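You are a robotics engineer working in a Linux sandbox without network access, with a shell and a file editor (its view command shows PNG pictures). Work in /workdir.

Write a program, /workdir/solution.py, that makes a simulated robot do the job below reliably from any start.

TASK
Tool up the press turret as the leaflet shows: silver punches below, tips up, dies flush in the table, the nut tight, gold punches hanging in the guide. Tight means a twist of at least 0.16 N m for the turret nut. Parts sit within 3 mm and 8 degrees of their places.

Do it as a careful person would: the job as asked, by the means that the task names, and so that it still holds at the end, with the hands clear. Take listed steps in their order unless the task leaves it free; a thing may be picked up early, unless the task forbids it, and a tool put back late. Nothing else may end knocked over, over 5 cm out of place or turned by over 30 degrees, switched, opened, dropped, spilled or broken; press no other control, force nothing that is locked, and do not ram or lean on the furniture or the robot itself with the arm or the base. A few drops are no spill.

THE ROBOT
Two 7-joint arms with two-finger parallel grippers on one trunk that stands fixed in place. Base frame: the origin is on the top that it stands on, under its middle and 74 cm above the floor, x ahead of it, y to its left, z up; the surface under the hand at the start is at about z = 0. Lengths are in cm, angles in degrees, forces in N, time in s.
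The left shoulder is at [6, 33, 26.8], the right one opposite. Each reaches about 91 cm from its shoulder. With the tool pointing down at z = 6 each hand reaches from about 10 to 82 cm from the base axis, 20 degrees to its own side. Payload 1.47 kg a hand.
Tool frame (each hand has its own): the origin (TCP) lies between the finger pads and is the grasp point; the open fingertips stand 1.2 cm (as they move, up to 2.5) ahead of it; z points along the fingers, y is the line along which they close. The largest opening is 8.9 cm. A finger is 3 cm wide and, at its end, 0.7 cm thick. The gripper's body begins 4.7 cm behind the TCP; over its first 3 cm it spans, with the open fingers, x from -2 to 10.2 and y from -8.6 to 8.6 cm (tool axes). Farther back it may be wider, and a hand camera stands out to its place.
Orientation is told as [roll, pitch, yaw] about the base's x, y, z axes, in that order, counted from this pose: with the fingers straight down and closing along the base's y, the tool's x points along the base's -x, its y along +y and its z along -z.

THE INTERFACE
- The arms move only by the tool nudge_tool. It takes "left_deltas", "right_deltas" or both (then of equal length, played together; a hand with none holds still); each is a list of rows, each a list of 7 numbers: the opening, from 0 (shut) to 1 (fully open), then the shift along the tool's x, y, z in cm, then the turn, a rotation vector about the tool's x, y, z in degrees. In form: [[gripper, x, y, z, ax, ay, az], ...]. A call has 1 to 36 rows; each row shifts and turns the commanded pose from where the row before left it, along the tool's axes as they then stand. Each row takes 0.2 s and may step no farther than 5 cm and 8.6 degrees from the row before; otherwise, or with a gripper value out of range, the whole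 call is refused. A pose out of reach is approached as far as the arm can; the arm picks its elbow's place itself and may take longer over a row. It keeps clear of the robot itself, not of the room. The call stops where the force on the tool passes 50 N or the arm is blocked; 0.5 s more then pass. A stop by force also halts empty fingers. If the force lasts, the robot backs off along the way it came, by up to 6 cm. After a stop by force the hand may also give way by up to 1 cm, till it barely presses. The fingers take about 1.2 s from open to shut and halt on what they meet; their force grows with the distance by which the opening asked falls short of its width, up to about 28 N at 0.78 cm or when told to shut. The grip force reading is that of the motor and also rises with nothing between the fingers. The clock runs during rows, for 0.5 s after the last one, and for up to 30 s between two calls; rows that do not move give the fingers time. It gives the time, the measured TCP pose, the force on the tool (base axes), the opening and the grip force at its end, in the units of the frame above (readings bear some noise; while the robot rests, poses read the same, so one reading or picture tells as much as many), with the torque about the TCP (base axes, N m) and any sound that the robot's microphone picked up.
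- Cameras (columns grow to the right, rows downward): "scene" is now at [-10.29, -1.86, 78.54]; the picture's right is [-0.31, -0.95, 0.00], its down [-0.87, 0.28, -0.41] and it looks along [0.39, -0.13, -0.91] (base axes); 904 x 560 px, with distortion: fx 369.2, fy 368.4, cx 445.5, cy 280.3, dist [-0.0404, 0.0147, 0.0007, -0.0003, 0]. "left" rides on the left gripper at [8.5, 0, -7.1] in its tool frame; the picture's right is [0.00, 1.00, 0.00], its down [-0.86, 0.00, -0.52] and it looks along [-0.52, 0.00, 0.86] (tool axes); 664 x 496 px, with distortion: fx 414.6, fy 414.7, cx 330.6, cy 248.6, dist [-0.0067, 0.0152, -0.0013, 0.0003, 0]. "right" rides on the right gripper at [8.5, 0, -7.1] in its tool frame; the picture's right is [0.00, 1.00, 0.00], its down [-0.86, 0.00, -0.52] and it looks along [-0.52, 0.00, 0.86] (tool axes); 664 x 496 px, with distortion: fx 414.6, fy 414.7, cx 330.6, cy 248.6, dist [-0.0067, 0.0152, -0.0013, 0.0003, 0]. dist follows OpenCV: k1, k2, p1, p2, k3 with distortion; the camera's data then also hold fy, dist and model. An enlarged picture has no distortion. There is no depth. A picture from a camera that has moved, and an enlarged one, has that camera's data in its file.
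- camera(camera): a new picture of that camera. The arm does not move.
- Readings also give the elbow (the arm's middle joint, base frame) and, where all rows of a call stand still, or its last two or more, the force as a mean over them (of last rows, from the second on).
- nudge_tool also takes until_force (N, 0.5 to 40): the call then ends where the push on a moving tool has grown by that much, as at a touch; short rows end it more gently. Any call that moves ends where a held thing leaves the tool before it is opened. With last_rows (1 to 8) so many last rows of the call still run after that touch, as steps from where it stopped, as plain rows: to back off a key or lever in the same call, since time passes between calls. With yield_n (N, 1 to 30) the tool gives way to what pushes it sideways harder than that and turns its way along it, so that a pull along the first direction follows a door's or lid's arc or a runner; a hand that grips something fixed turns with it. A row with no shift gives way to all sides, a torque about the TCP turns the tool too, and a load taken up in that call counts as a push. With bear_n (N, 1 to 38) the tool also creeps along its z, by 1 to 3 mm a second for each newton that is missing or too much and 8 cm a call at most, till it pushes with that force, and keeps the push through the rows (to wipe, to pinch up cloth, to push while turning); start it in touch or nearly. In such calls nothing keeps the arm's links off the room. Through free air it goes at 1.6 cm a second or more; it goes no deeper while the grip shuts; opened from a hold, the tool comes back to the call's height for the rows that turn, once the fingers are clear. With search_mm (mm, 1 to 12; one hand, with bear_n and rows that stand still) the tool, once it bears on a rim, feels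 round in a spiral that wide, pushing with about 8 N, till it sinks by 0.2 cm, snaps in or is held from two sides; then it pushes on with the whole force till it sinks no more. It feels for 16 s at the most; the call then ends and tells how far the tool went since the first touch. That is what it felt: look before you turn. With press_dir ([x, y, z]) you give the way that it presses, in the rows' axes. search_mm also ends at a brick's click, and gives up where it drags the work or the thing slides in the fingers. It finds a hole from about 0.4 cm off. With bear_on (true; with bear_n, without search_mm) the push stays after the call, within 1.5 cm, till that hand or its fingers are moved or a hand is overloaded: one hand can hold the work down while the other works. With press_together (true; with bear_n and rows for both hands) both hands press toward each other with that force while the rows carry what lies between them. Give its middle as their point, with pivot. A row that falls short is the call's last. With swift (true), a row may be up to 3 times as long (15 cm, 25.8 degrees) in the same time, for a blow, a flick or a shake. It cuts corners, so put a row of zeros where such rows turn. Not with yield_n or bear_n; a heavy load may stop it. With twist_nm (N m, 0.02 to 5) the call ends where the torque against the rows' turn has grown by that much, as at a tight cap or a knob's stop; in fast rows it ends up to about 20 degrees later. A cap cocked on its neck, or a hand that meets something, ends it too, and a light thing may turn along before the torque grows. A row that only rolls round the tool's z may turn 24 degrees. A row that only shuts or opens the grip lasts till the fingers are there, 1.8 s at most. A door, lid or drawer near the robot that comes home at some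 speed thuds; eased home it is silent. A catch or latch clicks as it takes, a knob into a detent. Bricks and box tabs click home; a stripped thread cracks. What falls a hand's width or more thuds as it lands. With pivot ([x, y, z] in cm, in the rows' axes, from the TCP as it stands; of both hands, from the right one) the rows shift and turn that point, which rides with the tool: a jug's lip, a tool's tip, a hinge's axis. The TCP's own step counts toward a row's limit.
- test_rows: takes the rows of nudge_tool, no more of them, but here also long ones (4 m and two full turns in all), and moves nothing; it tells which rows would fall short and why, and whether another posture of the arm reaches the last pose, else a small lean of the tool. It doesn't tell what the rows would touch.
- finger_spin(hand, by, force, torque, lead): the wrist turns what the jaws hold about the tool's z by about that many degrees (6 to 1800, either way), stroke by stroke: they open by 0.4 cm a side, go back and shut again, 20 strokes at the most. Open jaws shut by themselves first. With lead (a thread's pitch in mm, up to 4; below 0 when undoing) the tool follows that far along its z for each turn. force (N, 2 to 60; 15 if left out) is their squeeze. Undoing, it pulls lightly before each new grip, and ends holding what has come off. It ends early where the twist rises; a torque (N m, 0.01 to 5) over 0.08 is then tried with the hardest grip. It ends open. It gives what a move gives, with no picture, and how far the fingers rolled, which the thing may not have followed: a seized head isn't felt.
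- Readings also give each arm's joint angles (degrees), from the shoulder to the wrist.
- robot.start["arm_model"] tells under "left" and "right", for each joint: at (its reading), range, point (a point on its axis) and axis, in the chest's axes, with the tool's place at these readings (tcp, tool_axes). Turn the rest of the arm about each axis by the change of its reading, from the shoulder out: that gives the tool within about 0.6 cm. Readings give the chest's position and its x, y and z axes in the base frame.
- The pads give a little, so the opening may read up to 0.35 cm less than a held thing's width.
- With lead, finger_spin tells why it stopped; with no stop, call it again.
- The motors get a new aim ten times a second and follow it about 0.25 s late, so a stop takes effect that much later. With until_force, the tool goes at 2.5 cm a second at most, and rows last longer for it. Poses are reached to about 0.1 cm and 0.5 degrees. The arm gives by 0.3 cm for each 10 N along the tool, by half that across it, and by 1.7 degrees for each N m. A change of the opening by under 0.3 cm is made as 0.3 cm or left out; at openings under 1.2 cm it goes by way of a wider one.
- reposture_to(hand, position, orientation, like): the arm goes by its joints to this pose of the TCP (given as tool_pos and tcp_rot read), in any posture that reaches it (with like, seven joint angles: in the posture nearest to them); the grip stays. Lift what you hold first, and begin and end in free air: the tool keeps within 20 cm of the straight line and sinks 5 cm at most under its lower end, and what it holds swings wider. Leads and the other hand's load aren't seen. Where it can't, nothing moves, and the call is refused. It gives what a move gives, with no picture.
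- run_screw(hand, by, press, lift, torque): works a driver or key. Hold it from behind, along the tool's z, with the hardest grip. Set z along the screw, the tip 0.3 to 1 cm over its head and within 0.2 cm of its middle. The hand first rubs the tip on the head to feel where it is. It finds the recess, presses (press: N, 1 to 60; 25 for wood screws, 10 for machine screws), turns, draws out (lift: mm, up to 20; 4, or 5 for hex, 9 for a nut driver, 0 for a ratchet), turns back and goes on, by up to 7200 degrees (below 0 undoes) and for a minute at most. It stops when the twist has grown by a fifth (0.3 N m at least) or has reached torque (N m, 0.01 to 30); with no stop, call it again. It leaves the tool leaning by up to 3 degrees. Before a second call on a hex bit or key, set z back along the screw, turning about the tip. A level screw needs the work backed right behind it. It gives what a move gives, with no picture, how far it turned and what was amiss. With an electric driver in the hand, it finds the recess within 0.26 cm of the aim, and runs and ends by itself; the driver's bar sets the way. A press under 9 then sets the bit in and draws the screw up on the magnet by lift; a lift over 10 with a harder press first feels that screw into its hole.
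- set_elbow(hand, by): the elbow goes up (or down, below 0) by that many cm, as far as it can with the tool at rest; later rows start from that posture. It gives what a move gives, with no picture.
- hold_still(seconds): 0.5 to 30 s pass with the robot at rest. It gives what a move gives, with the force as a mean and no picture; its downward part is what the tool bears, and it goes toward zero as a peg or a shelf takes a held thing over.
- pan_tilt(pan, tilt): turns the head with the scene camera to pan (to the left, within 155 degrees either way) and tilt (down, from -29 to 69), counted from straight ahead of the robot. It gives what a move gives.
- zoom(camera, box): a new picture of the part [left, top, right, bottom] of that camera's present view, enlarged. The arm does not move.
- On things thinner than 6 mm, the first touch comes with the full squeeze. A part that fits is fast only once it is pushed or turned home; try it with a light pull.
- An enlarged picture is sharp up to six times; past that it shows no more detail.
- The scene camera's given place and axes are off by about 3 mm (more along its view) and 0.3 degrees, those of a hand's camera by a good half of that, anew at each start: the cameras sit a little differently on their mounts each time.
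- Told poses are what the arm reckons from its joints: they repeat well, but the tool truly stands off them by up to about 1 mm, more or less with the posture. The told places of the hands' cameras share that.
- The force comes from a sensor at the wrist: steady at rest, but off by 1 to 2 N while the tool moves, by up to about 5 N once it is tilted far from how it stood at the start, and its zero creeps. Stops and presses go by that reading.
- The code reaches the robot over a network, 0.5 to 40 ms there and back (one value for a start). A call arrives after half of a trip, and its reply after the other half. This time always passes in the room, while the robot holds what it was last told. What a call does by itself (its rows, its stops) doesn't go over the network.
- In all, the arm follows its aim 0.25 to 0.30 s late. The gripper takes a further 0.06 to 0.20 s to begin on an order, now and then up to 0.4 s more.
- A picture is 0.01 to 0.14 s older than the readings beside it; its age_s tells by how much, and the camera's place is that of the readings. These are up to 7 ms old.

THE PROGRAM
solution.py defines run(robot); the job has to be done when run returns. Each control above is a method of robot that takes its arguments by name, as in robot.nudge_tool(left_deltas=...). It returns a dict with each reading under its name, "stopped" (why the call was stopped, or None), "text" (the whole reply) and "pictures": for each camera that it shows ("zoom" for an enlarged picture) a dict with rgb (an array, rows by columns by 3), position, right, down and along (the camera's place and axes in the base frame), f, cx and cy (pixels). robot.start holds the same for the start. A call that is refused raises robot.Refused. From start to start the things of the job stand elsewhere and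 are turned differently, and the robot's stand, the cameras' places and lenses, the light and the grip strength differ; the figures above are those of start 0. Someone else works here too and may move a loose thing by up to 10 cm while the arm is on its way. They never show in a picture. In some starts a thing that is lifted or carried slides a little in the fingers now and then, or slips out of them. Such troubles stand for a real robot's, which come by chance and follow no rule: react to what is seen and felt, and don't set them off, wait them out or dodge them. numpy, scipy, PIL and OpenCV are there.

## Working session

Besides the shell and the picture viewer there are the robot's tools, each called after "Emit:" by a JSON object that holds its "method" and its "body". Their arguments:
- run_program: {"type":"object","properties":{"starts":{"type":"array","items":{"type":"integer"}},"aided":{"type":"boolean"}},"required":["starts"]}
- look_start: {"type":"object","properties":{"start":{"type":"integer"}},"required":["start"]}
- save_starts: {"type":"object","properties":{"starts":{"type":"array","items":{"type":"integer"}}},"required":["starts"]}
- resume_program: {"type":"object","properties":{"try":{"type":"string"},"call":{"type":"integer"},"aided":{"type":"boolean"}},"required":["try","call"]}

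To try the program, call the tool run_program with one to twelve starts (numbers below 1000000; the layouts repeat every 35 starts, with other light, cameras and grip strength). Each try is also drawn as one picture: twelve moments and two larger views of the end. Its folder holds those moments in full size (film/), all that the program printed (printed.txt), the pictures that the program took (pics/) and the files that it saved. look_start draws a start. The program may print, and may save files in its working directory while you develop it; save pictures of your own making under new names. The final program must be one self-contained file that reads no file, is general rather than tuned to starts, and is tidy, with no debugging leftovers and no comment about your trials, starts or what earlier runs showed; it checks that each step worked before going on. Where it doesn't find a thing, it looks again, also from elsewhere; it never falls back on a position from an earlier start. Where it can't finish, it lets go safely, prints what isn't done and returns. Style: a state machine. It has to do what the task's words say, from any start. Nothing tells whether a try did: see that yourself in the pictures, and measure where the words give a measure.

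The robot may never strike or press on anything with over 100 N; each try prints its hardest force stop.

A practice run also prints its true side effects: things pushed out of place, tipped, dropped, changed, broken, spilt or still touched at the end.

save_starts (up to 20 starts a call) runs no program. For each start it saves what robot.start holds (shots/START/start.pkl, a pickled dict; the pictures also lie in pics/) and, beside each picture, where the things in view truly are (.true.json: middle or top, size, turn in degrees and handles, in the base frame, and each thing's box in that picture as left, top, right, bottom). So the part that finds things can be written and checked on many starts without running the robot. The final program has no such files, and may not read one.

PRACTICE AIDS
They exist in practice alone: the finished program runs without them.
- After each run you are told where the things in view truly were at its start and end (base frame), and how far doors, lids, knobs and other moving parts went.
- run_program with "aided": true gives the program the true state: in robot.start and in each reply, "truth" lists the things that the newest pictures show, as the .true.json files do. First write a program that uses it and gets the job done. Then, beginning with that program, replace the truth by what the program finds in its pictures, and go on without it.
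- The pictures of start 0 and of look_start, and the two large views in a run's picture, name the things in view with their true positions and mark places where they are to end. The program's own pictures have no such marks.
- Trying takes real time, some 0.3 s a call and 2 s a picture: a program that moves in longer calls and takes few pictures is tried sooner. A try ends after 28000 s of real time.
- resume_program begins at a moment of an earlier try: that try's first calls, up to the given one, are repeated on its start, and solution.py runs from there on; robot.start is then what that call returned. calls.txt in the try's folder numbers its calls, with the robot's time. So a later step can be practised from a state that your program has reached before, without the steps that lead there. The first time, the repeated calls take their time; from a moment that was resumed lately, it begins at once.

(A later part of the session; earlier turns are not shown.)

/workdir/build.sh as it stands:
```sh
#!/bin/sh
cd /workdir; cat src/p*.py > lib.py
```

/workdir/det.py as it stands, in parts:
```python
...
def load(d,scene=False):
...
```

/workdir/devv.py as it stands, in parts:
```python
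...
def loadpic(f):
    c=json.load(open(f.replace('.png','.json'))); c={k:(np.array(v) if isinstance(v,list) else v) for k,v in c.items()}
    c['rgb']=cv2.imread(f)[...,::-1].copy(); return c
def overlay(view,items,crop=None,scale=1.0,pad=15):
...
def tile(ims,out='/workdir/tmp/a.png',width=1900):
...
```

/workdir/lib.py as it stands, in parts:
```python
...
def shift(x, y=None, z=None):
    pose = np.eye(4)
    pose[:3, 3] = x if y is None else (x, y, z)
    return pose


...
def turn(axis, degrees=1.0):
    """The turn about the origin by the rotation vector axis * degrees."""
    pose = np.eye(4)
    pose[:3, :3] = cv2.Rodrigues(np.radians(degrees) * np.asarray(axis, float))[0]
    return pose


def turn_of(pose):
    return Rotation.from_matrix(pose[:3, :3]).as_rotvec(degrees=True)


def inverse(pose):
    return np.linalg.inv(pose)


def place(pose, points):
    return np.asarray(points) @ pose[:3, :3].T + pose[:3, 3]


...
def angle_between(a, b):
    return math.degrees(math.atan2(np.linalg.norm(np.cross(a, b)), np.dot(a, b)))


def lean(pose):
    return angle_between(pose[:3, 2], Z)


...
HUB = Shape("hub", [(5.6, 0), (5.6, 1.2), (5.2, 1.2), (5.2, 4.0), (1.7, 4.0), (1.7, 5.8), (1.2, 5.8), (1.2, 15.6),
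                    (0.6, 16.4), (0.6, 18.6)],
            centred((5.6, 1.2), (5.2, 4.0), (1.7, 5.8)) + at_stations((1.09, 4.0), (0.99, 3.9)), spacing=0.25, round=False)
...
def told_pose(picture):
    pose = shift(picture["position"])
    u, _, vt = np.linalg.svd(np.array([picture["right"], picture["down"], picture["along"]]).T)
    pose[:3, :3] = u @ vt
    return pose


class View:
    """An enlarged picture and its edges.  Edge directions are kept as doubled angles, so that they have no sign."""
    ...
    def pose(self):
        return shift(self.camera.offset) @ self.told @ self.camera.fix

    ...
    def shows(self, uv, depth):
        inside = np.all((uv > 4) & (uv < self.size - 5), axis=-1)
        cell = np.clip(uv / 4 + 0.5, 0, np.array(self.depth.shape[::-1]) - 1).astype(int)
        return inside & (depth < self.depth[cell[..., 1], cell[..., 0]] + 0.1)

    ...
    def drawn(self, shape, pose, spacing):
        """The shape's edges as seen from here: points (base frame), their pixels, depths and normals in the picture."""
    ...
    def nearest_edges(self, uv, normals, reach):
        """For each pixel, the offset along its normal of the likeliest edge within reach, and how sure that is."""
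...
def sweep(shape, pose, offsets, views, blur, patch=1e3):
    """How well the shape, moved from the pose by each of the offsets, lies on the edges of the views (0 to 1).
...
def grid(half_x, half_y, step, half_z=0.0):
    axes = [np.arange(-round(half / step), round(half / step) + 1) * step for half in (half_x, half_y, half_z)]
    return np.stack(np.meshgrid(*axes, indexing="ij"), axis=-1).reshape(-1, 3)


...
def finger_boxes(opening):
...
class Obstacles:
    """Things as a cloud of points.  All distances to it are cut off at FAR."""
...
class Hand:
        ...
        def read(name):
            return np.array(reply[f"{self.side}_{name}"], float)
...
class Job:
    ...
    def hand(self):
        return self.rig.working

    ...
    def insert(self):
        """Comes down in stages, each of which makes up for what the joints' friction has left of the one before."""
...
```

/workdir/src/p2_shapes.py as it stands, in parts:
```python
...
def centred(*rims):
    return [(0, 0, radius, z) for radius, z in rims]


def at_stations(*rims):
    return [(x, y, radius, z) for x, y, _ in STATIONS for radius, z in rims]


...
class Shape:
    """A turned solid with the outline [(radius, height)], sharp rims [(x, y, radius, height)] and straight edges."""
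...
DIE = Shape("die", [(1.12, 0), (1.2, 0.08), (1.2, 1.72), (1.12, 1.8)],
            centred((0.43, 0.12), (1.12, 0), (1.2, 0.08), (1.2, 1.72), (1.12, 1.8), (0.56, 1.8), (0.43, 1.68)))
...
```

```bash
cd /workdir; sed -n '155,265p' runs/022_start17/log.txt | grep -v -E '^     [a-z ]+\[.*lean [0-9]+$' | grep -v -E 'settle|nudge_tool: \["stopped' | cut -c1-150
```

```text
== [276] t=445 real=583 check  left
      TRUTH [277] lower punch [27.7, -10.0, 5.8] tilt 0 yaw -87.0
      fit over_seat lower punch: [ 27.77 -10.03   2.52] lean 0.1 yaw -127.6 score 0.70/0.68 moved [-0.01  0.01  0.01] [-0.01 -0.15  0.  ]
== [277] t=445 real=584 choose  left
     plan lower punch [23.89  0.83  4.44] left yaw 144 lean 25 3.4 None
== [277] t=445 real=584 approach  left
== [279] t=451 real=589 sight  left
      fit sight lower punch: [23.97  0.98  0.8 ] lean 0.0 yaw -0.0 score 0.66/0.49 moved [ 0.03 -0.04  0.  ] [ 0.01 -0.02 -0.  ]
== [280] t=451 real=590 take  left
      feel [282] at [24.78  0.39  6.46] err [ 0.07 -0.06  0.04] F [-0.4  0.3 -0.1] T [-0.03 -0.06  0.  ] w 3.37 
      grip [284] at [24.67  0.39  6.46] err  F [-0.3 -0.1  0. ] T [ 0.02 -0.05 -0.01] w 1.39 
== [285] t=458 real=599 carry lower punch left
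== [287] t=462 real=605 line_up lower punch left
      TRUTH [288] lower punch [28.9, -14.1, 9.8] tilt 2 yaw -4.0
      fit in_fingers lower punch: [ 29.01 -14.16   6.46] lean 1.4 yaw 164.7 score 0.60/0.70 moved [0.03 0.07 0.09] [ 0.88 -0.28 -0.  ]
      fit in_fingers lower punch: [ 29.07 -14.15   6.48] lean 2.0 yaw 164.7 score 0.64/0.73 moved [ 0.02  0.1  -0.02] [1.35 0.48 0.05]
      fit line_up hub: [ 25.56 -13.12   0.89] lean 0.0 yaw -90.2 score 0.52/0.00 moved [ 0.1  -0.02  0.09] [-0.01 -0.    0.02]
== [288] t=462 real=606 insert lower punch left
      feel [292] at [ 29.98 -14.54   8.06] err [-0.01 -0.04  0.1 ] F [-0.6  0.5 -0.5] T [-0.06 -0.11  0.03] w 1.35 
== [292] t=470 real=623 release lower punch left
      grip [293] at [ 29.97 -14.54   8.06] err  F [-0.5  0.2  0.3] T [-0.02 -0.09  0.01] w 2.15 
== [294] t=473 real=627 check  left
      TRUTH [295] lower punch [29.0, -14.2, 5.8] tilt 0 yaw -4.0
      fit over_seat lower punch: [ 29.11 -14.3    2.51] lean 0.0 yaw 164.8 score 0.76/0.80 moved [ 0.   -0.03  0.02] [ 0.01 -0.    0.  ]
== [295] t=473 real=628 choose  left
     plan die table [ 37.47 -32.29   4.44] left yaw -10 lean 9 5.3 None
== [295] t=473 real=628 approach  left
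== [297] t=480 real=634 sight  left
      fit sight die table: [ 37.61 -32.28   0.82] lean 0.0 yaw 22.5 score 0.44/0.00 moved [0.03 0.01 0.02] [ 0.03 -0.    0.07]
== [298] t=480 real=635 take  left
      feel [300] at [ 37.21 -32.15   8.91] err [-0.02  0.07  0.01] F [-0.3  0.4 -1. ] T [-0.06 -0.07  0.  ] w 5.28 
      grip [301] at [ 37.2  -32.17   8.92] err  F [ 0.1  0.9 -0.6] T [-0.3  -0.02  0.  ] w 3.27 
== [302] t=486 real=645 carry die table left
== [304] t=492 real=652 line_up die table left
      TRUTH [305] die table [25.4, -12.9, 24.6] tilt 0 yaw -58.0
      fit in_fingers die table: [ 25.45 -13.1   21.28] lean 0.4 yaw 124.6 score 0.42/0.00 moved [ 0.03 -0.07  0.24] [ 0.16  0.17 -1.18]
      fit in_fingers die table: [ 25.46 -13.13  21.32] lean 0.4 yaw 118.9 score 0.43/0.00 moved [-0.05  0.03 -0.  ] [0.1  0.15 1.2 ]
== [305] t=492 real=655 insert die table left
      feel [309] at [ 25.73 -13.39  24.71] err [ 0.06 -0.05  8.71] F [ 0.1  0.3 -5.9] T [-0.1  -0.05  0.02] w 3.27 stopped in row 11 (left hand): the 
== [310] t=502 real=669 line_up die table left
      TRUTH [311] die table [25.4, -12.9, 24.3] tilt 1 yaw -57.0
      fit in_fingers die table: [ 25.5  -13.16  21.  ] lean 0.7 yaw 125.5 score 0.43/0.00 moved [ 0.01 -0.06  0.02] [-0.43 -0.31 -0.35]
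      fit in_fingers die table: [ 25.51 -13.17  21.  ] lean 0.9 yaw 118.2 score 0.44/0.00 moved [ 0.02 -0.08  0.02] [-0.61 -0.42  0.33]
== [311] t=502 real=671 insert die table left
      feel [315] at [ 25.77 -13.37  24.7 ] err [ 0.07 -0.03  8.69] F [-0.4 -0.2 -4.8] T [-0.04 -0.02  0.01] w 3.27 stopped in row 11 (left hand): the 
   [316] nudge_tool: ['the left tool went since the first touch: [-0.2, 0.04, -0.07]']
== [317] t=529 real=745 line_up die table left
      TRUTH [318] die table [25.2, -13.0, 24.2] tilt 3 yaw -61.0
      fit in_fingers die table: [ 25.2  -13.12  20.82] lean 0.2 yaw 124.6 score 0.24/0.00 moved [ 0.07 -0.05  0.05] [-0.1   0.13 -1.14]
      fit in_fingers die table: [ 25.39 -13.33  20.84] lean 3.1 yaw 116.8 score 0.44/0.00 moved [ 0.07  0.   -0.03] [-0.03 -0.28 -0.92]
== [318] t=529 real=747 carry die table left
== [320] t=535 real=754 line_up die table left
      fit in_fingers die table: [ 25.44 -12.98  21.01] lean 0.2 yaw -162.4 score 0.46/0.00 moved [-0.01  0.06  0.  ] [-0.12 -0.05 -0.15]
      fit in_fingers die table: [ 25.44 -12.98  21.01] lean 0.2 yaw -162.5 score 0.46/0.00 moved [-0.01  0.06  0.01] [-0.1  -0.05 -0.18]
== [321] t=535 real=757 insert die table left
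      feel [325] at [ 25.9  -12.93  24.64] err [0.06 0.03 8.57] F [ 0.3  0.3 -5.1] T [-0.06 -0.02  0.03] w 3.23 stopped in row 11 (left hand): the for
   [326] nudge_tool: ['the left tool went since the first touch: [-0.25, -0.14, -0.06]']
== [327] t=562 real=828 line_up die table left
      fit in_fingers die table: [ 25.32 -13.18  20.92] lean 0.3 yaw -162.6 score 0.26/0.00 moved [0.05 0.01 0.02] [ 0.24 -0.28  0.06]
      fit in_fingers die table: [ 25.6  -13.    20.98] lean 3.5 yaw -162.6 score 0.45/0.00 moved [ 0.04  0.03 -0.02] [ 0.62 -0.27  0.03]
== [328] t=562 real=831 carry die table left
== [330] t=566 real=836 line_up die table left
      TRUTH [331] die table [25.4, -13.1, 24.4] tilt 0 yaw 21.0
      fit in_fingers die table: [ 25.55 -13.05  21.03] lean 0.3 yaw -161.9 score 0.44/0.00 moved [-0.    0.    0.01] [0.02 0.04 0.01]
      fit in_fingers die table: [ 25.55 -13.05  21.03] lean 0.3 yaw -161.9 score 0.44/0.00 moved [-0.    0.    0.01] [0.02 0.05 0.  ]
line_up: the die table does not go in
== [331] t=566 real=838 recover die table left
      feel [332] at [ 25.93 -12.86  29.14] err [-0.04  0.01 -0.03] F [-0.1  0.6 -5.9] T [-0.09 -0.04  0.04] w 3.23 
== [332] t=569 real=841 set_aside die table left
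      feel [335] at [ 39.2  -27.96   8.72] err [-0.02 -0.03  0.88] F [ 0.   1.  -4.9] T [-0.09 -0.05  0.04] w 3.23 stopped in row 18 (left hand): the 
      grip [336] at [ 39.17 -27.98   8.72] err  F [-0.4  0.6  0.1] T [-0.07 -0.07  0.05] w 4.12 
      TRUTH [343] die table [38.6, -28.3, 4.4] tilt 0 yaw 33.0
      examine [ 38.83 -28.23   4.4 ] -> ('die table', array([ 38.6 , -28.44,   4.77]), 0)
== [349] t=600 real=879 choose  right
     plan die table [ 38.6  -28.44   4.77] right yaw -131 lean 9 5.3 None
== [349] t=600 real=879 approach  right
== [351] t=605 real=884 sight  right
      fit sight die table: [ 38.68 -28.31   1.06] lean 0.1 yaw 32.4 score 0.65/0.00 moved [-0.04 -0.05 -0.11] [-0.02  0.01 -0.11]
== [352] t=605 real=885 take  right
      feel [354] at [ 39.01 -27.99   9.15] err [0.07 0.01 0.01] F [-0.1 -0.6  0.7] T [ 0.1  -0.01  0.  ] w 5.28 
      grip [355] at [ 39.05 -28.     9.19] err  F [-1.  -0.6  0.7] T [-0.02 -0.01 -0.06] w 3.27 
== [356] t=612 real=894 carry die table right
== [358] t=615 real=898 line_up die table right
      TRUTH [359] die table [25.5, -13.2, 24.3] tilt 0 yaw 73.0
      fit in_fingers die table: [ 25.41 -13.09  20.96] lean 0.3 yaw -91.1 score 0.42/0.00 moved [-0.08  0.01 -0.02] [-0.06 -0.03 -0.67]
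      fit in_fingers die table: [ 25.41 -13.1   20.96] lean 0.2 yaw -81.5 score 0.42/0.00 moved [-0.08  0.01 -0.02] [-0.07  0.03  1.  ]
== [359] t=615 real=901 insert die table right
      feel [363] at [ 25.57 -12.56  24.94] err [0.03 0.09 8.94] F [-0.1  0.  -4.7] T [ 0.15 -0.05  0.02] w 3.27 stopped in row 11 (right hand): the fo
== [364] t=625 real=915 line_up die table right
      fit in_fingers die table: [ 25.47 -13.08  21.  ] lean 0.3 yaw -91.5 score 0.41/0.00 moved [-0.03  0.04  0.  ] [ 0.28  0.35 -1.32]
      fit in_fingers die table: [ 25.47 -13.06  21.  ] lean 0.5 yaw -81.9 score 0.43/0.00 moved [-0.03  0.06  0.  ] [0.48 0.38 0.26]
== [365] t=625 real=918 insert die table right
      feel [369] at [ 25.52 -12.61  24.98] err [0.02 0.04 8.98] F [ 1.   0.2 -4.5] T [ 0.09 -0.08  0.  ] w 3.27 stopped in row 11 (right hand): the fo
   [370] nudge_tool: ['the right tool went since the first touch: [-0.22, 0.02, -0.09]']
== [371] t=652 real=988 line_up die table right
      TRUTH [372] die table [25.3, -13.1, 24.1] tilt 2 yaw 75.0
      fit in_fingers die table: [ 25.3  -13.    20.79] lean 1.1 yaw -90.1 score 0.39/0.00 moved [0.09 0.06 0.13] [ 0.42 -0.72  0.08]
      fit in_fingers die table: [ 25.31 -12.96  20.81] lean 1.5 yaw -80.6 score 0.44/0.00 moved [0.1  0.09 0.05] [ 0.8  -0.91  1.56]
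== [372] t=652 real=991 carry die table right
== [374] t=656 real=996 line_up die table right
      fit in_fingers die table: [ 25.45 -13.08  20.98] lean 0.1 yaw -79.8 score 0.54/0.00 moved [ 0.02 -0.01 -0.04] [ 0.06  0.   10.2 ]
      fit in_fingers die table: [ 25.46 -13.08  20.97] lean 0.1 yaw -78.2 score 0.69/0.00 moved [ 0.02 -0.02 -0.05] [ 0.14 -0.05  3.87]
```

```bash
cd /workdir; grep -A3 '^HUB' bak/src_0*/p2_shapes.py | cut -c1-220; ls runs/022_start13/pics | head -30; head -40 runs/022_start13/calls.txt; sed -n 1,14p runs/022_start13/log.txt | cut -c1-170; python3 - <<'E'
import json,glob
seen=set()
for f in glob.glob('/workdir/shots/*/pics/*.true.json'):
    for t in json.load(open(f))['things']:
        if t['name'] not in seen and t.get('tilt',0)==0: seen.add(t['name']); print({k:v for k,v in t.items() if k!='box'})
E
```

```text
bak/src_01/p2_shapes.py:HUB = Shape("hub", [(5.6, 0), (5.6, 0.95), (5.2, 0.95), (5.2, 3.8), (1.7, 3.8), (1.7, 5.6), (1.15, 5.6), (1.15, 15.6),
bak/src_01/p2_shapes.py-                    (0.6, 16.4), (0.6, 18.6)],
bak/src_01/p2_shapes.py-            centred((5.6, 0.95), (5.2, 3.8), (1.7, 5.62)) + at_stations((1.09, 3.83), (0.99, 3.72)), spacing=0.25, round=False)
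bak/src_01/p2_shapes.py-TABLE = Shape("die table", [(5.2, 0), (5.2, 2.87), (5.11, 3.0), (1.65, 3.0), (1.65, 7.06), (1.56, 7.2)],
--
bak/src_02/p2_shapes.py:HUB = Shape("hub", [(5.6, 0), (5.6, 0.95), (5.2, 0.95), (5.2, 3.8), (1.7, 3.8), (1.7, 5.6), (1.15, 5.6), (1.15, 15.6),
bak/src_02/p2_shapes.py-                    (0.6, 16.4), (0.6, 18.6)],
bak/src_02/p2_shapes.py-            centred((5.6, 0.95), (5.2, 3.8), (1.7, 5.62)) + at_stations((1.09, 3.83), (0.99, 3.72)), spacing=0.25, round=False)
bak/src_02/p2_shapes.py-TABLE = Shape("die table", [(5.2, 0), (5.2, 2.87), (5.11, 3.0), (1.65, 3.0), (1.65, 7.06), (1.56, 7.2)],
--
bak/src_03/p2_shapes.py:HUB = Shape("hub", [(5.6, 0), (5.6, 0.95), (5.2, 0.95), (5.2, 3.8), (1.7, 3.8), (1.7, 5.6), (1.15, 5.6), (1.15, 15.6),
bak/src_03/p2_shapes.py-                    (0.6, 16.4), (0.6, 18.6)],
bak/src_03/p2_shapes.py-            centred((5.6, 0.95), (5.2, 3.8), (1.7, 5.62)) + at_stations((1.09, 3.83), (0.99, 3.72)), spacing=0.25, round=False)
bak/src_03/p2_shapes.py-TABLE = Shape("die table", [(5.2, 0), (5.2, 2.87), (5.11, 3.0), (1.65, 3.0), (1.65, 7.06), (1.56, 7.2)],
000_left.json
000_left.png
000_right.json
000_right.png
000_scene.json
000_scene.png
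007_zoom.json
007_zoom.png
008_zoom.json
008_zoom.png
013_zoom.json
013_zoom.png
016_zoom.json
016_zoom.png
020_zoom.json
020_zoom.png
023_zoom.json
023_zoom.png
027_zoom.json
027_zoom.png
030_zoom.json
030_zoom.png
037_zoom.json
037_zoom.png
040_zoom.json
040_zoom.png
044_zoom.json
044_zoom.png
047_zoom.json
047_zoom.png
1 0.8 s nudge_tool
2 1.8 s nudge_tool
3 5.4 s reposture_to
4 8.7 s reposture_to
5 10.1 s pan_tilt
6 10.1 s zoom
7 12.0 s zoom
8 13.5 s test_rows
9 20.3 s nudge_tool
10 20.3 s zoom
11 20.4 s test_rows
12 24.6 s nudge_tool
13 24.6 s zoom
14 24.7 s test_rows
15 27.1 s nudge_tool
16 27.1 s zoom
17 27.2 s test_rows
18 31.3 s nudge_tool
19 31.4 s zoom
20 31.4 s test_rows
21 35.6 s nudge_tool
22 35.6 s zoom
23 35.7 s test_rows
24 38.1 s nudge_tool
25 38.1 s zoom
26 39.0 s test_rows
27 44.9 s nudge_tool
28 45.0 s test_rows
29 50.0 s nudge_tool
30 50.0 s zoom
31 50.0 s test_rows
32 54.2 s nudge_tool
33 54.2 s zoom
34 54.3 s test_rows
35 56.7 s nudge_tool
36 56.7 s zoom
37 56.8 s test_rows
38 61.0 s nudge_tool
39 61.0 s zoom
40 61.0 s test_rows
== [0] t=0 real=0 prepare  
      TRUTH [6] die table [37.4, 3.5, 4.4] tilt 0 yaw -90.0
      TRUTH [6] punch guide [37.4, -10.2, 2.6] tilt 0 yaw -90.0
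      TRUTH [6] lower punch [19.6, 0.5, 4.2] tilt 0 yaw -97.0
      TRUTH [6] turret die [41.9, 30.5, 1.7] tilt 0 yaw -55.0
      TRUTH [6] upper punch [35.5, 24.2, 4.2] tilt 0 yaw 172.0
      TRUTH [6] lower punch [27.1, 24.9, 4.2] tilt 0 yaw 174.0
      TRUTH [6] turret die [45.4, 35.6, 1.2] tilt 90 yaw -93.0
      TRUTH [6] upper punch [24.9, 4.9, 4.2] tilt 0 yaw -4.0
      TRUTH [6] lower punch [35.6, 33.6, 4.2] tilt 0 yaw -36.0
      TRUTH [6] upper punch [25.3, -3.3, 4.2] tilt 0 yaw -157.0
      TRUTH [6] lower punch [39.1, 25.3, 4.2] tilt 0 yaw -101.0
      TRUTH [6] turret die [45.4, 43.5, 1.2] tilt 90 yaw 87.0
      TRUTH [6] upper punch [28.8, -8.5, 4.2] tilt 0 yaw -90.0
{'name': 'die table', 'centre': [37.4, -26.5, 4.4], 'size': [10.4, 10.4, 7.2], 'yaw': -90.0, 'tilt': 0, 'foot_top_z': [0.8, 8.0]}
{'name': 'punch guide', 'centre': [37.4, -40.2, 2.6], 'size': [10.4, 10.4, 3.6], 'yaw': -90.0, 'tilt': 0, 'foot_top_z': [0.8, 4.4]}
{'name': 'turret die', 'centre': [35.5, 13.3, 1.7], 'size': [2.4, 2.4, 1.8], 'yaw': 18.0, 'tilt': 0, 'foot_top_z': [0.8, 2.6]}
{'name': 'upper punch', 'centre': [21.1, -5.0, 4.2], 'size': [1.9, 1.9, 6.8], 'yaw': 176.0, 'tilt': 0, 'foot_top_z': [0.8, 7.6]}
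{'name': 'lower punch', 'centre': [25.5, -3.2, 4.2], 'size': [1.9, 1.9, 6.8], 'yaw': 151.0, 'tilt': 0, 'foot_top_z': [0.8, 7.6]}
{'name': 'turret nut', 'centre': [24.3, 13.1, 1.7], 'size': [3.2, 3.2, 1.8], 'yaw': -102.0, 'tilt': 0, 'foot_top_z': [0.8, 2.6]}
{'name': 'turret leaflet', 'centre': [58.5, 17.0, 13.3], 'size': [42.0, 19.3, 26.5], 'yaw': -90.0, 'tilt': 0, 'foot_top_z': [0.0, 26.5]}
{'name': 'work t-shirt', 'centre': [54.2, -51.7, 4.4], 'corners': [[62.7, -61.8, 0.2], [60.5, -44.2, 6.1], [45.2, -44.6, 0.3], [47.7, -66.5, 0.7]], 'top_z': 14.4, 'own_corners': [[44.8, -52.6, 0.4], [55.2, -49.8, 0.2], [46.1, -64.6, 1.2], [47.3, -45.8, 0.1]], 'lies_open': 0.12, 'neck': [65.2, -55.0, 0.4]}
```

```bash
cd /workdir; cat > devp.py <<'E'
"""offline helpers on recorded runs"""
import sys; sys.path.insert(0,'/workdir')
from devrun import *
from devv import *
import re
def load(run,n=None):
    fs=sorted(glob.glob(f'/workdir/runs/{run}/state_*.pkl'))
    f=[x for x in fs if n is None or int(x[-8:-4])<=n][-1]
    job,name,k=pickle.load(open(f,'rb')); job.rig.own_parts=Obstacles(job.room.robot_parts); return job,name
def zooms(run):
    """call number -> picture file"""
    calls=[l.split() for l in open(f'/workdir/runs/{run}/calls.txt')]
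    ns=[int(c[0]) for c in calls if c[-1]=='zoom']
    fs=sorted(glob.glob(f'/workdir/runs/{run}/pics/*_zoom.png'),key=lambda f:int(os.path.basename(f).split('_')[0]))
    return dict(zip(ns,fs))
def view(run,n,hand,width=None):
    p=loadpic(zooms(run)[n]); v=View(hand.camera,p)
    if width is not None:
        tool=shift(hand.camera.offset)@v.told@inverse(hand.mount)
        v=View(hand.camera,p,[(tool,*b) for b in finger_boxes(width)[:6]]); v.tool=tool
    return v
E
cat > t30.py <<'E'
from devp import *
run='022_start13'; job,_=load(run,103); z=zooms(run); print(len(z),list(z.items())[:4], len(glob.glob(f'runs/{run}/pics/*_zoom.png')))
print([ (h.side,h.camera.fix[:3,3],turn_of(h.camera.fix),h.camera.offset) for h in job.rig.hands], job.room.hub.pose[:3,3])
print(open(z[16].replace('.png','.json')).read()[:600])
v=view(run,16,job.rig.hands[1])
tile([cv2.resize(v.rgb,None,fx=1.4,fy=1.4),overlay(v,[(HUB,job.room.hub.pose)],scale=1.4)])
E
python3 t30.py
```

```text
204 [(6, '/workdir/runs/022_start13/pics/007_zoom.png'), (7, '/workdir/runs/022_start13/pics/008_zoom.png'), (10, '/workdir/runs/022_start13/pics/013_zoom.png'), (13, '/workdir/runs/022_start13/pics/016_zoom.png')] 204
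[('left', array([ 0.09,  0.1 , -0.07]), array([-0.17, -0.01,  0.11]), array([-0.01, -0.1 ,  0.  ])), ('right', array([ 0.06,  0.23, -0.16]), array([-0.06, -0.09, -0.11]), array([0., 0., 0.]))] [25.48 16.96  0.8 ]
{"position": [17.27, 16.03, 32.31], "right": [-0.0501, 0.9988, 0.0019], "down": [0.8538, 0.0418, 0.5188], "along": [0.5181, 0.0276, -0.8549], "f": 974.6, "cx": 330.5, "cy": 508.7, "age_s": 0.017}
```

View /workdir/tmp/a.png

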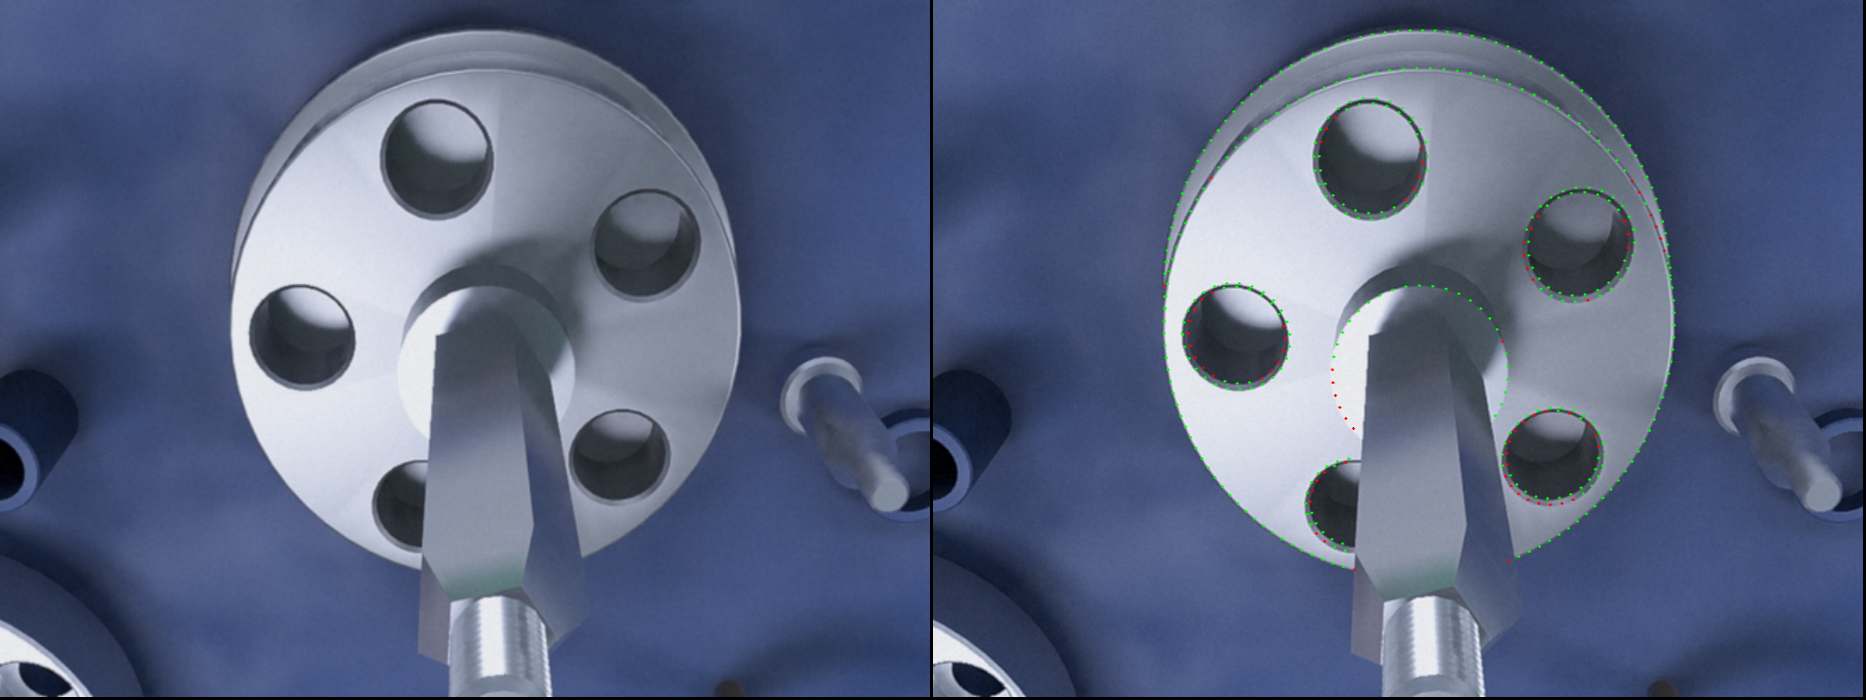

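```bash
cd /workdir; cat > t31.py <<'E'
from devp import *
from scipy.optimize import least_squares
def states(run):
    out=[]
    for f in sorted(glob.glob(f'runs/{run}/state_*.pkl')): out.append(int(f[-8:-4]))
    return out
def obs(shape,pose,v,slack=(0.3,0.3,0.3,0.01,0.01,1)):
    r=fit(shape,pose,[v],slack,reaches=WIDE)
    pts,uv,depth,n=v.drawn(shape,r.pose,shape.spacing); sh=v.shows(uv,depth)
    pts,uv,depth,n=pts[sh],uv[sh],depth[sh],n[sh]
    off,sure=v.nearest_edges(uv,n,max(1,0.02*v.f/np.median(depth))); k=sure>0.5
    return place(inverse(r.pose),pts[k]),(uv+off[:,None]*n)[k],n[k],r
for run in ['022_start1','022_start4','022_start13','022_start17']:
    log=open(f'runs/{run}/log.txt').read(); z=zooms(run); job,_=load(run,110); hub=job.room.hub.pose
    cal=[n for n in z if 7<n<=47][:12]
    for hi,hand in enumerate(job.rig.hands):
        items=[] # (thing id, view, local pts, uv, normals)
        poses={'hub':hub}
        for n in (cal[6:] if hi==0 else cal[:6]):
            v=view(run,n,hand,8.9); items.append(('hub',v,*obs(HUB,hub,v)[:3]))
        # line_up views of the hub
        for m in re.finditer(r'== \[(\d+)\].* line_up lower punch '+hand.side,log):
            n=int(m[1])+1
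            if n in z: v=view(run,n,hand,1.4); items.append(('hub',v,*obs(HUB,hub,v)[:3]))
        # examine triples of standing things
        for m in re.finditer(r"examine \[[^\]]*\] -> \('([a-z ]+)', array\(\[([^\]]*)\]\), 0\)\n(?:.*\n)*?== \[(\d+)\]",log):
            shape={s.name:s for s in KINDS}[m[1]]; c=np.array(eval(m[2])); pose=shift(c[0],c[1],0.8)
            if not shape.round or abs(c[2]-shape.length/2-0.8)>0.5: continue
            for n in [n for n in z if int(m[3])-30<n<=int(m[3])]:
                p=loadpic(z[n]); t=told_pose(p)
                if abs(angle_between(t[:3,2],-Z)-18)>2 or np.linalg.norm(place(t,36*Z)-c)>2: continue
                calls=open(f'runs/{run}/calls.txt').read()
                side=[l for l in re.findall(r'== \[(\d+)\]',log)]
                v=view(run,n,hand); 
                if abs(p['f']/1-0)<0: pass
                # which hand: principal point / f tell the camera
                items.append((f'{m[1]}{m[3]}',v,*obs(shape,pose,v)[:3])) if 0 else None
        names=list(poses)
        def res(x):
            fix=shift(x[:3])@turn(x[3:6]); P=shift(x[6:9])@hub@turn(Z,x[9]); out=[x[:3]/0.2*0.3,x[3:6]/0.2*0.3]
            for i,(name,v,loc,uv,n) in enumerate(items):
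                e=x[10+6*i:16+6*i]; cam=shift(hand.camera.offset+e[:3])@v.told@fix@turn(e[3:])
                l=place(inverse(cam)@P,loc); r=np.sum((v.f*l[:,:2]/l[:,2:]+v.centre-uv)*n,axis=1)*l[:,2]/v.f
                out+= [r/0.02/np.sqrt(len(r)/60),e[:3]/0.04,e[3:]/0.03]
            return np.concatenate(out)
        s=least_squares(res,np.zeros(10+6*len(items)),loss='soft_l1'); x=s.x; sd=np.sqrt(np.diag(np.linalg.inv(s.jac.T@s.jac)))
        print(run,hand.side,len(items),'fix',x[:3],x[3:6],'hub dz %.2f+-%.2f'%(x[8],sd[8]),'| had',hand.camera.fix[:3,3],turn_of(hand.camera.fix))
E
python3 t31.py
```

```text
022_start1 left 10 fix [ 0.08 -0.07 -0.09] [-0.12  0.16 -0.11] hub dz -0.23+-0.09 | had [ 0.1   0.14 -0.3 ] [-0.02  0.13 -0.09]
022_start1 right 7 fix [ 0.03 -0.26  0.07] [-0.28  0.05  0.04] hub dz -0.34+-0.13 | had [ 0.09 -0.04 -0.21] [-0.2  -0.08  0.11]
022_start4 left 10 fix [ 0.13 -0.13  0.18] [-0.05 -0.01  0.1 ] hub dz -0.23+-0.08 | had [ 0.11  0.04 -0.05] [-0.03  0.02  0.07]
022_start4 right 7 fix [ 0.06  0.16 -0.03] [-0.21 -0.15 -0.17] hub dz -0.12+-0.13 | had [ 0.11  0.27 -0.11] [-0.14 -0.26 -0.15]
022_start13 left 7 fix [ 0.09 -0.07  0.09] [-0.27 -0.    0.07] hub dz -0.21+-0.13 | had [ 0.09  0.1  -0.07] [-0.17 -0.01  0.11]
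022_start13 right 10 fix [0.04 0.06 0.  ] [-0.17 -0.02 -0.26] hub dz -0.16+-0.09 | had [ 0.06  0.23 -0.16] [-0.06 -0.09 -0.11]
022_start17 left 10 fix [-0.05 -0.23 -0.08] [ 0.02 -0.01  0.06] hub dz -0.25+-0.09 | had [ 0.02 -0.02 -0.32] [ 0.09 -0.15  0.17]
022_start17 right 8 fix [ 0.07 -0.28  0.1 ] [-0.17 -0.1   0.03] hub dz -0.45+-0.11 | had [ 0.06  0.02 -0.27] [-0.07 -0.06 -0.03]
```

```bash
cd /workdir; cp -r src bak/src_04; python3 - <<'E'
s=open('src/p2_shapes.py').read()
a=s.index('HUB = Shape'); b=s.index('TABLE = Shape')
s=s[:a]+'''HUB = Shape("hub", [(5.6, 0), (5.6, 0.98), (5.2, 0.98), (5.2, 3.78), (1.7, 3.78), (1.7, 5.8), (1.2, 5.8), (1.2, 15.6),
                    (0.6, 16.4), (0.6, 18.6)],
            centred((5.6, 0.98), (5.2, 3.78)) + at_stations((1.09, 3.78), (0.99, 3.68)), spacing=0.25, round=False)
'''+s[b:]
open('src/p2_shapes.py','w').write(s)
E
./build.sh; cat > t32.py <<'E'
from devp import *
run='022_start13'; ims=[]
for n,hi,c in ((289,1,(25.5,13.3,11.0)),(532,0,(29.0,15.9,10.9)),(316,1,(22.1,15.8,10.8))):
    job,_=load(run,n-1); h=job.rig.hands[hi]; v=view(run,n,h,2.4)
    ims.append(overlay(v,[(DIE,h.pose@job.held.pose)],scale=0.95))
tile(ims)
E
python3 t32.py
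```

```text
(no output)
```

View /workdir/tmp/a.png

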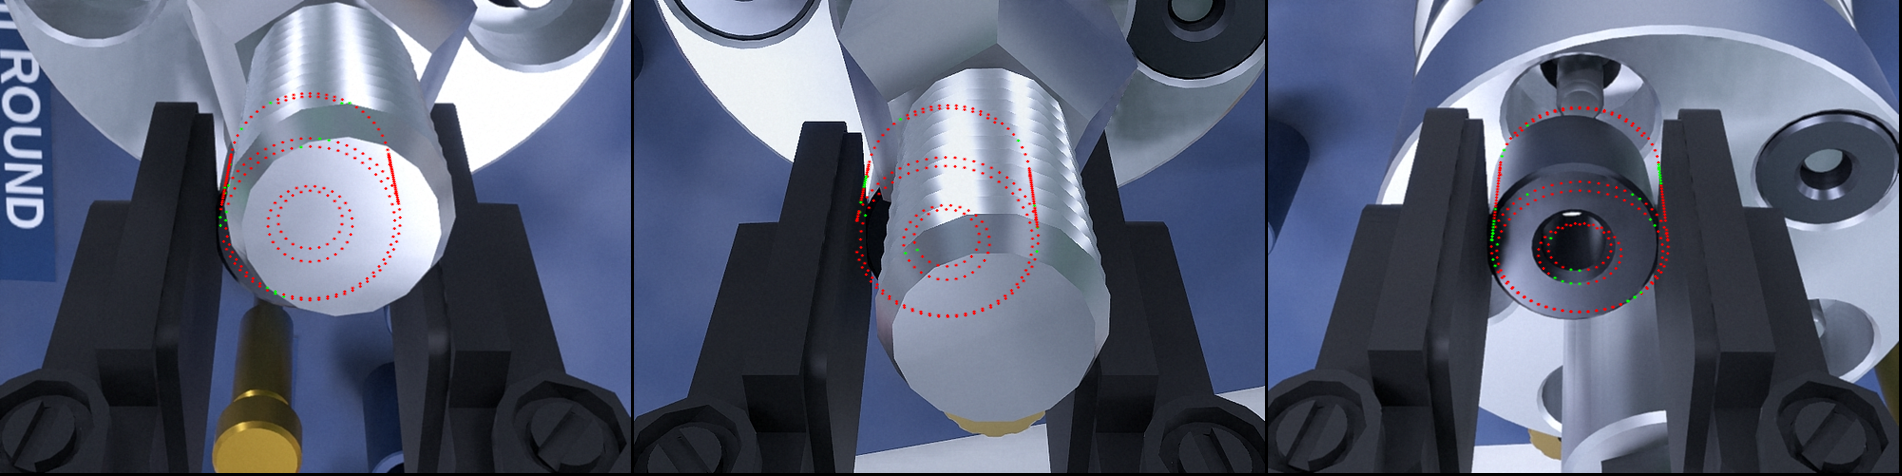

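```bash
cd /workdir; cat > t33.py <<'E'
from devp import *
run='022_start13'; n=316
job,_=load(run,n-1); h=job.rig.hands[1]; v=view(run,n,h,2.4); views=[v]; held=job.held; shape=DIE; pads=shift(0,0,2.0)
swings=range(-90,91,4)
poses=[h.pose@pads@turn(Y,s)@inverse(pads)@held.pose for s in swings]
off=grid(1.2,0,0.1,1.2)@h.pose[:3,:3].T
for blur in (0.08,0.05):
  t=time.time(); sc=np.array([sweep(shape,p,off,views,blur) for p in poses]); print(time.time()-t)
  for i in np.argsort(-sc.max(1))[:12]:
    p=shift(off[sc[i].argmax()])@poses[i]; r=fit(shape,p,views,(0.08,0.08,0.1,1,1,2)); r2=fit(shape,p,views,(0.15,0.15,0.15,3,3,2),reaches=WIDE)
    print(swings[i],'%.2f'%sc[i].max(),place(p,0.9*Z),'%.2f lean %.0f'%(r.score,lean(r.pose)),'%.2f lean %.0f'%(r2.score,lean(r2.pose)),place(r2.pose,0.9*Z))
E
python3 t33.py
```

```text
0.41425609588623047
-38 0.53 [23.14 15.72 11.14] 0.37 lean 39 0.36 lean 39 [23.12 15.64 11.21]
-42 0.52 [23.15 15.72 11.19] 0.33 lean 42 0.35 lean 40 [23.09 15.64 11.24]
-14 0.51 [22.15 15.8  11.78] 0.53 lean 15 0.76 lean 14 [21.95 15.7  11.95]
-46 0.51 [23.25 15.71 11.24] 0.34 lean 46 0.33 lean 41 [23.11 15.69 11.24]
-34 0.51 [23.13 15.72 11.1 ] 0.35 lean 34 0.38 lean 39 [23.16 15.65 11.16]
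-10 0.50 [22.03 15.81 11.85] 0.53 lean 13 0.75 lean 14 [21.94 15.7  11.96]
-18 0.50 [22.27 15.79 11.72] 0.56 lean 17 0.75 lean 14 [21.96 15.7  11.94]
-22 0.50 [22.59 15.76 11.46] 0.48 lean 21 0.74 lean 14 [21.99 15.7  11.92]
-50 0.50 [23.25 15.71 11.28] 0.31 lean 50 0.32 lean 49 [23.19 15.66 11.32]
-30 0.49 [23.02 15.73 11.15] 0.34 lean 30 0.38 lean 38 [23.15 15.65 11.18]
-26 0.49 [22.91 15.74 11.21] 0.38 lean 26 0.35 lean 37 [23.1  15.67 11.21]
-54 0.48 [23.25 15.71 11.33] 0.29 lean 53 0.31 lean 52 [23.18 15.65 11.38]
0.6090602874755859
-38 0.48 [23.14 15.72 11.14] 0.37 lean 39 0.36 lean 39 [23.12 15.64 11.21]
-42 0.47 [23.15 15.72 11.19] 0.33 lean 42 0.35 lean 40 [23.09 15.64 11.24]
-34 0.47 [23.13 15.72 11.1 ] 0.35 lean 34 0.38 lean 39 [23.16 15.65 11.16]
-46 0.46 [23.25 15.71 11.24] 0.34 lean 46 0.33 lean 41 [23.11 15.69 11.24]
-30 0.46 [23.12 15.72 11.05] 0.34 lean 30 0.37 lean 38 [23.19 15.66 11.13]
-18 0.46 [22.47 15.77 11.52] 0.54 lean 19 0.75 lean 14 [21.98 15.7  11.93]
-14 0.45 [22.15 15.8  11.78] 0.53 lean 15 0.76 lean 14 [21.95 15.7  11.95]
-26 0.45 [23.01 15.73 11.1 ] 0.36 lean 26 0.35 lean 37 [23.15 15.66 11.16]
-22 0.45 [22.79 15.75 11.26] 0.42 lean 22 0.72 lean 14 [22.  15.7 11.9]
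-50 0.44 [23.25 15.71 11.28] 0.31 lean 50 0.32 lean 49 [23.19 15.66 11.32]
-10 0.43 [21.93 15.82 11.95] 0.53 lean 12 0.75 lean 14 [21.93 15.7  11.97]
-54 0.42 [23.25 15.71 11.33] 0.29 lean 53 0.31 lean 52 [23.18 15.65 11.38]
```

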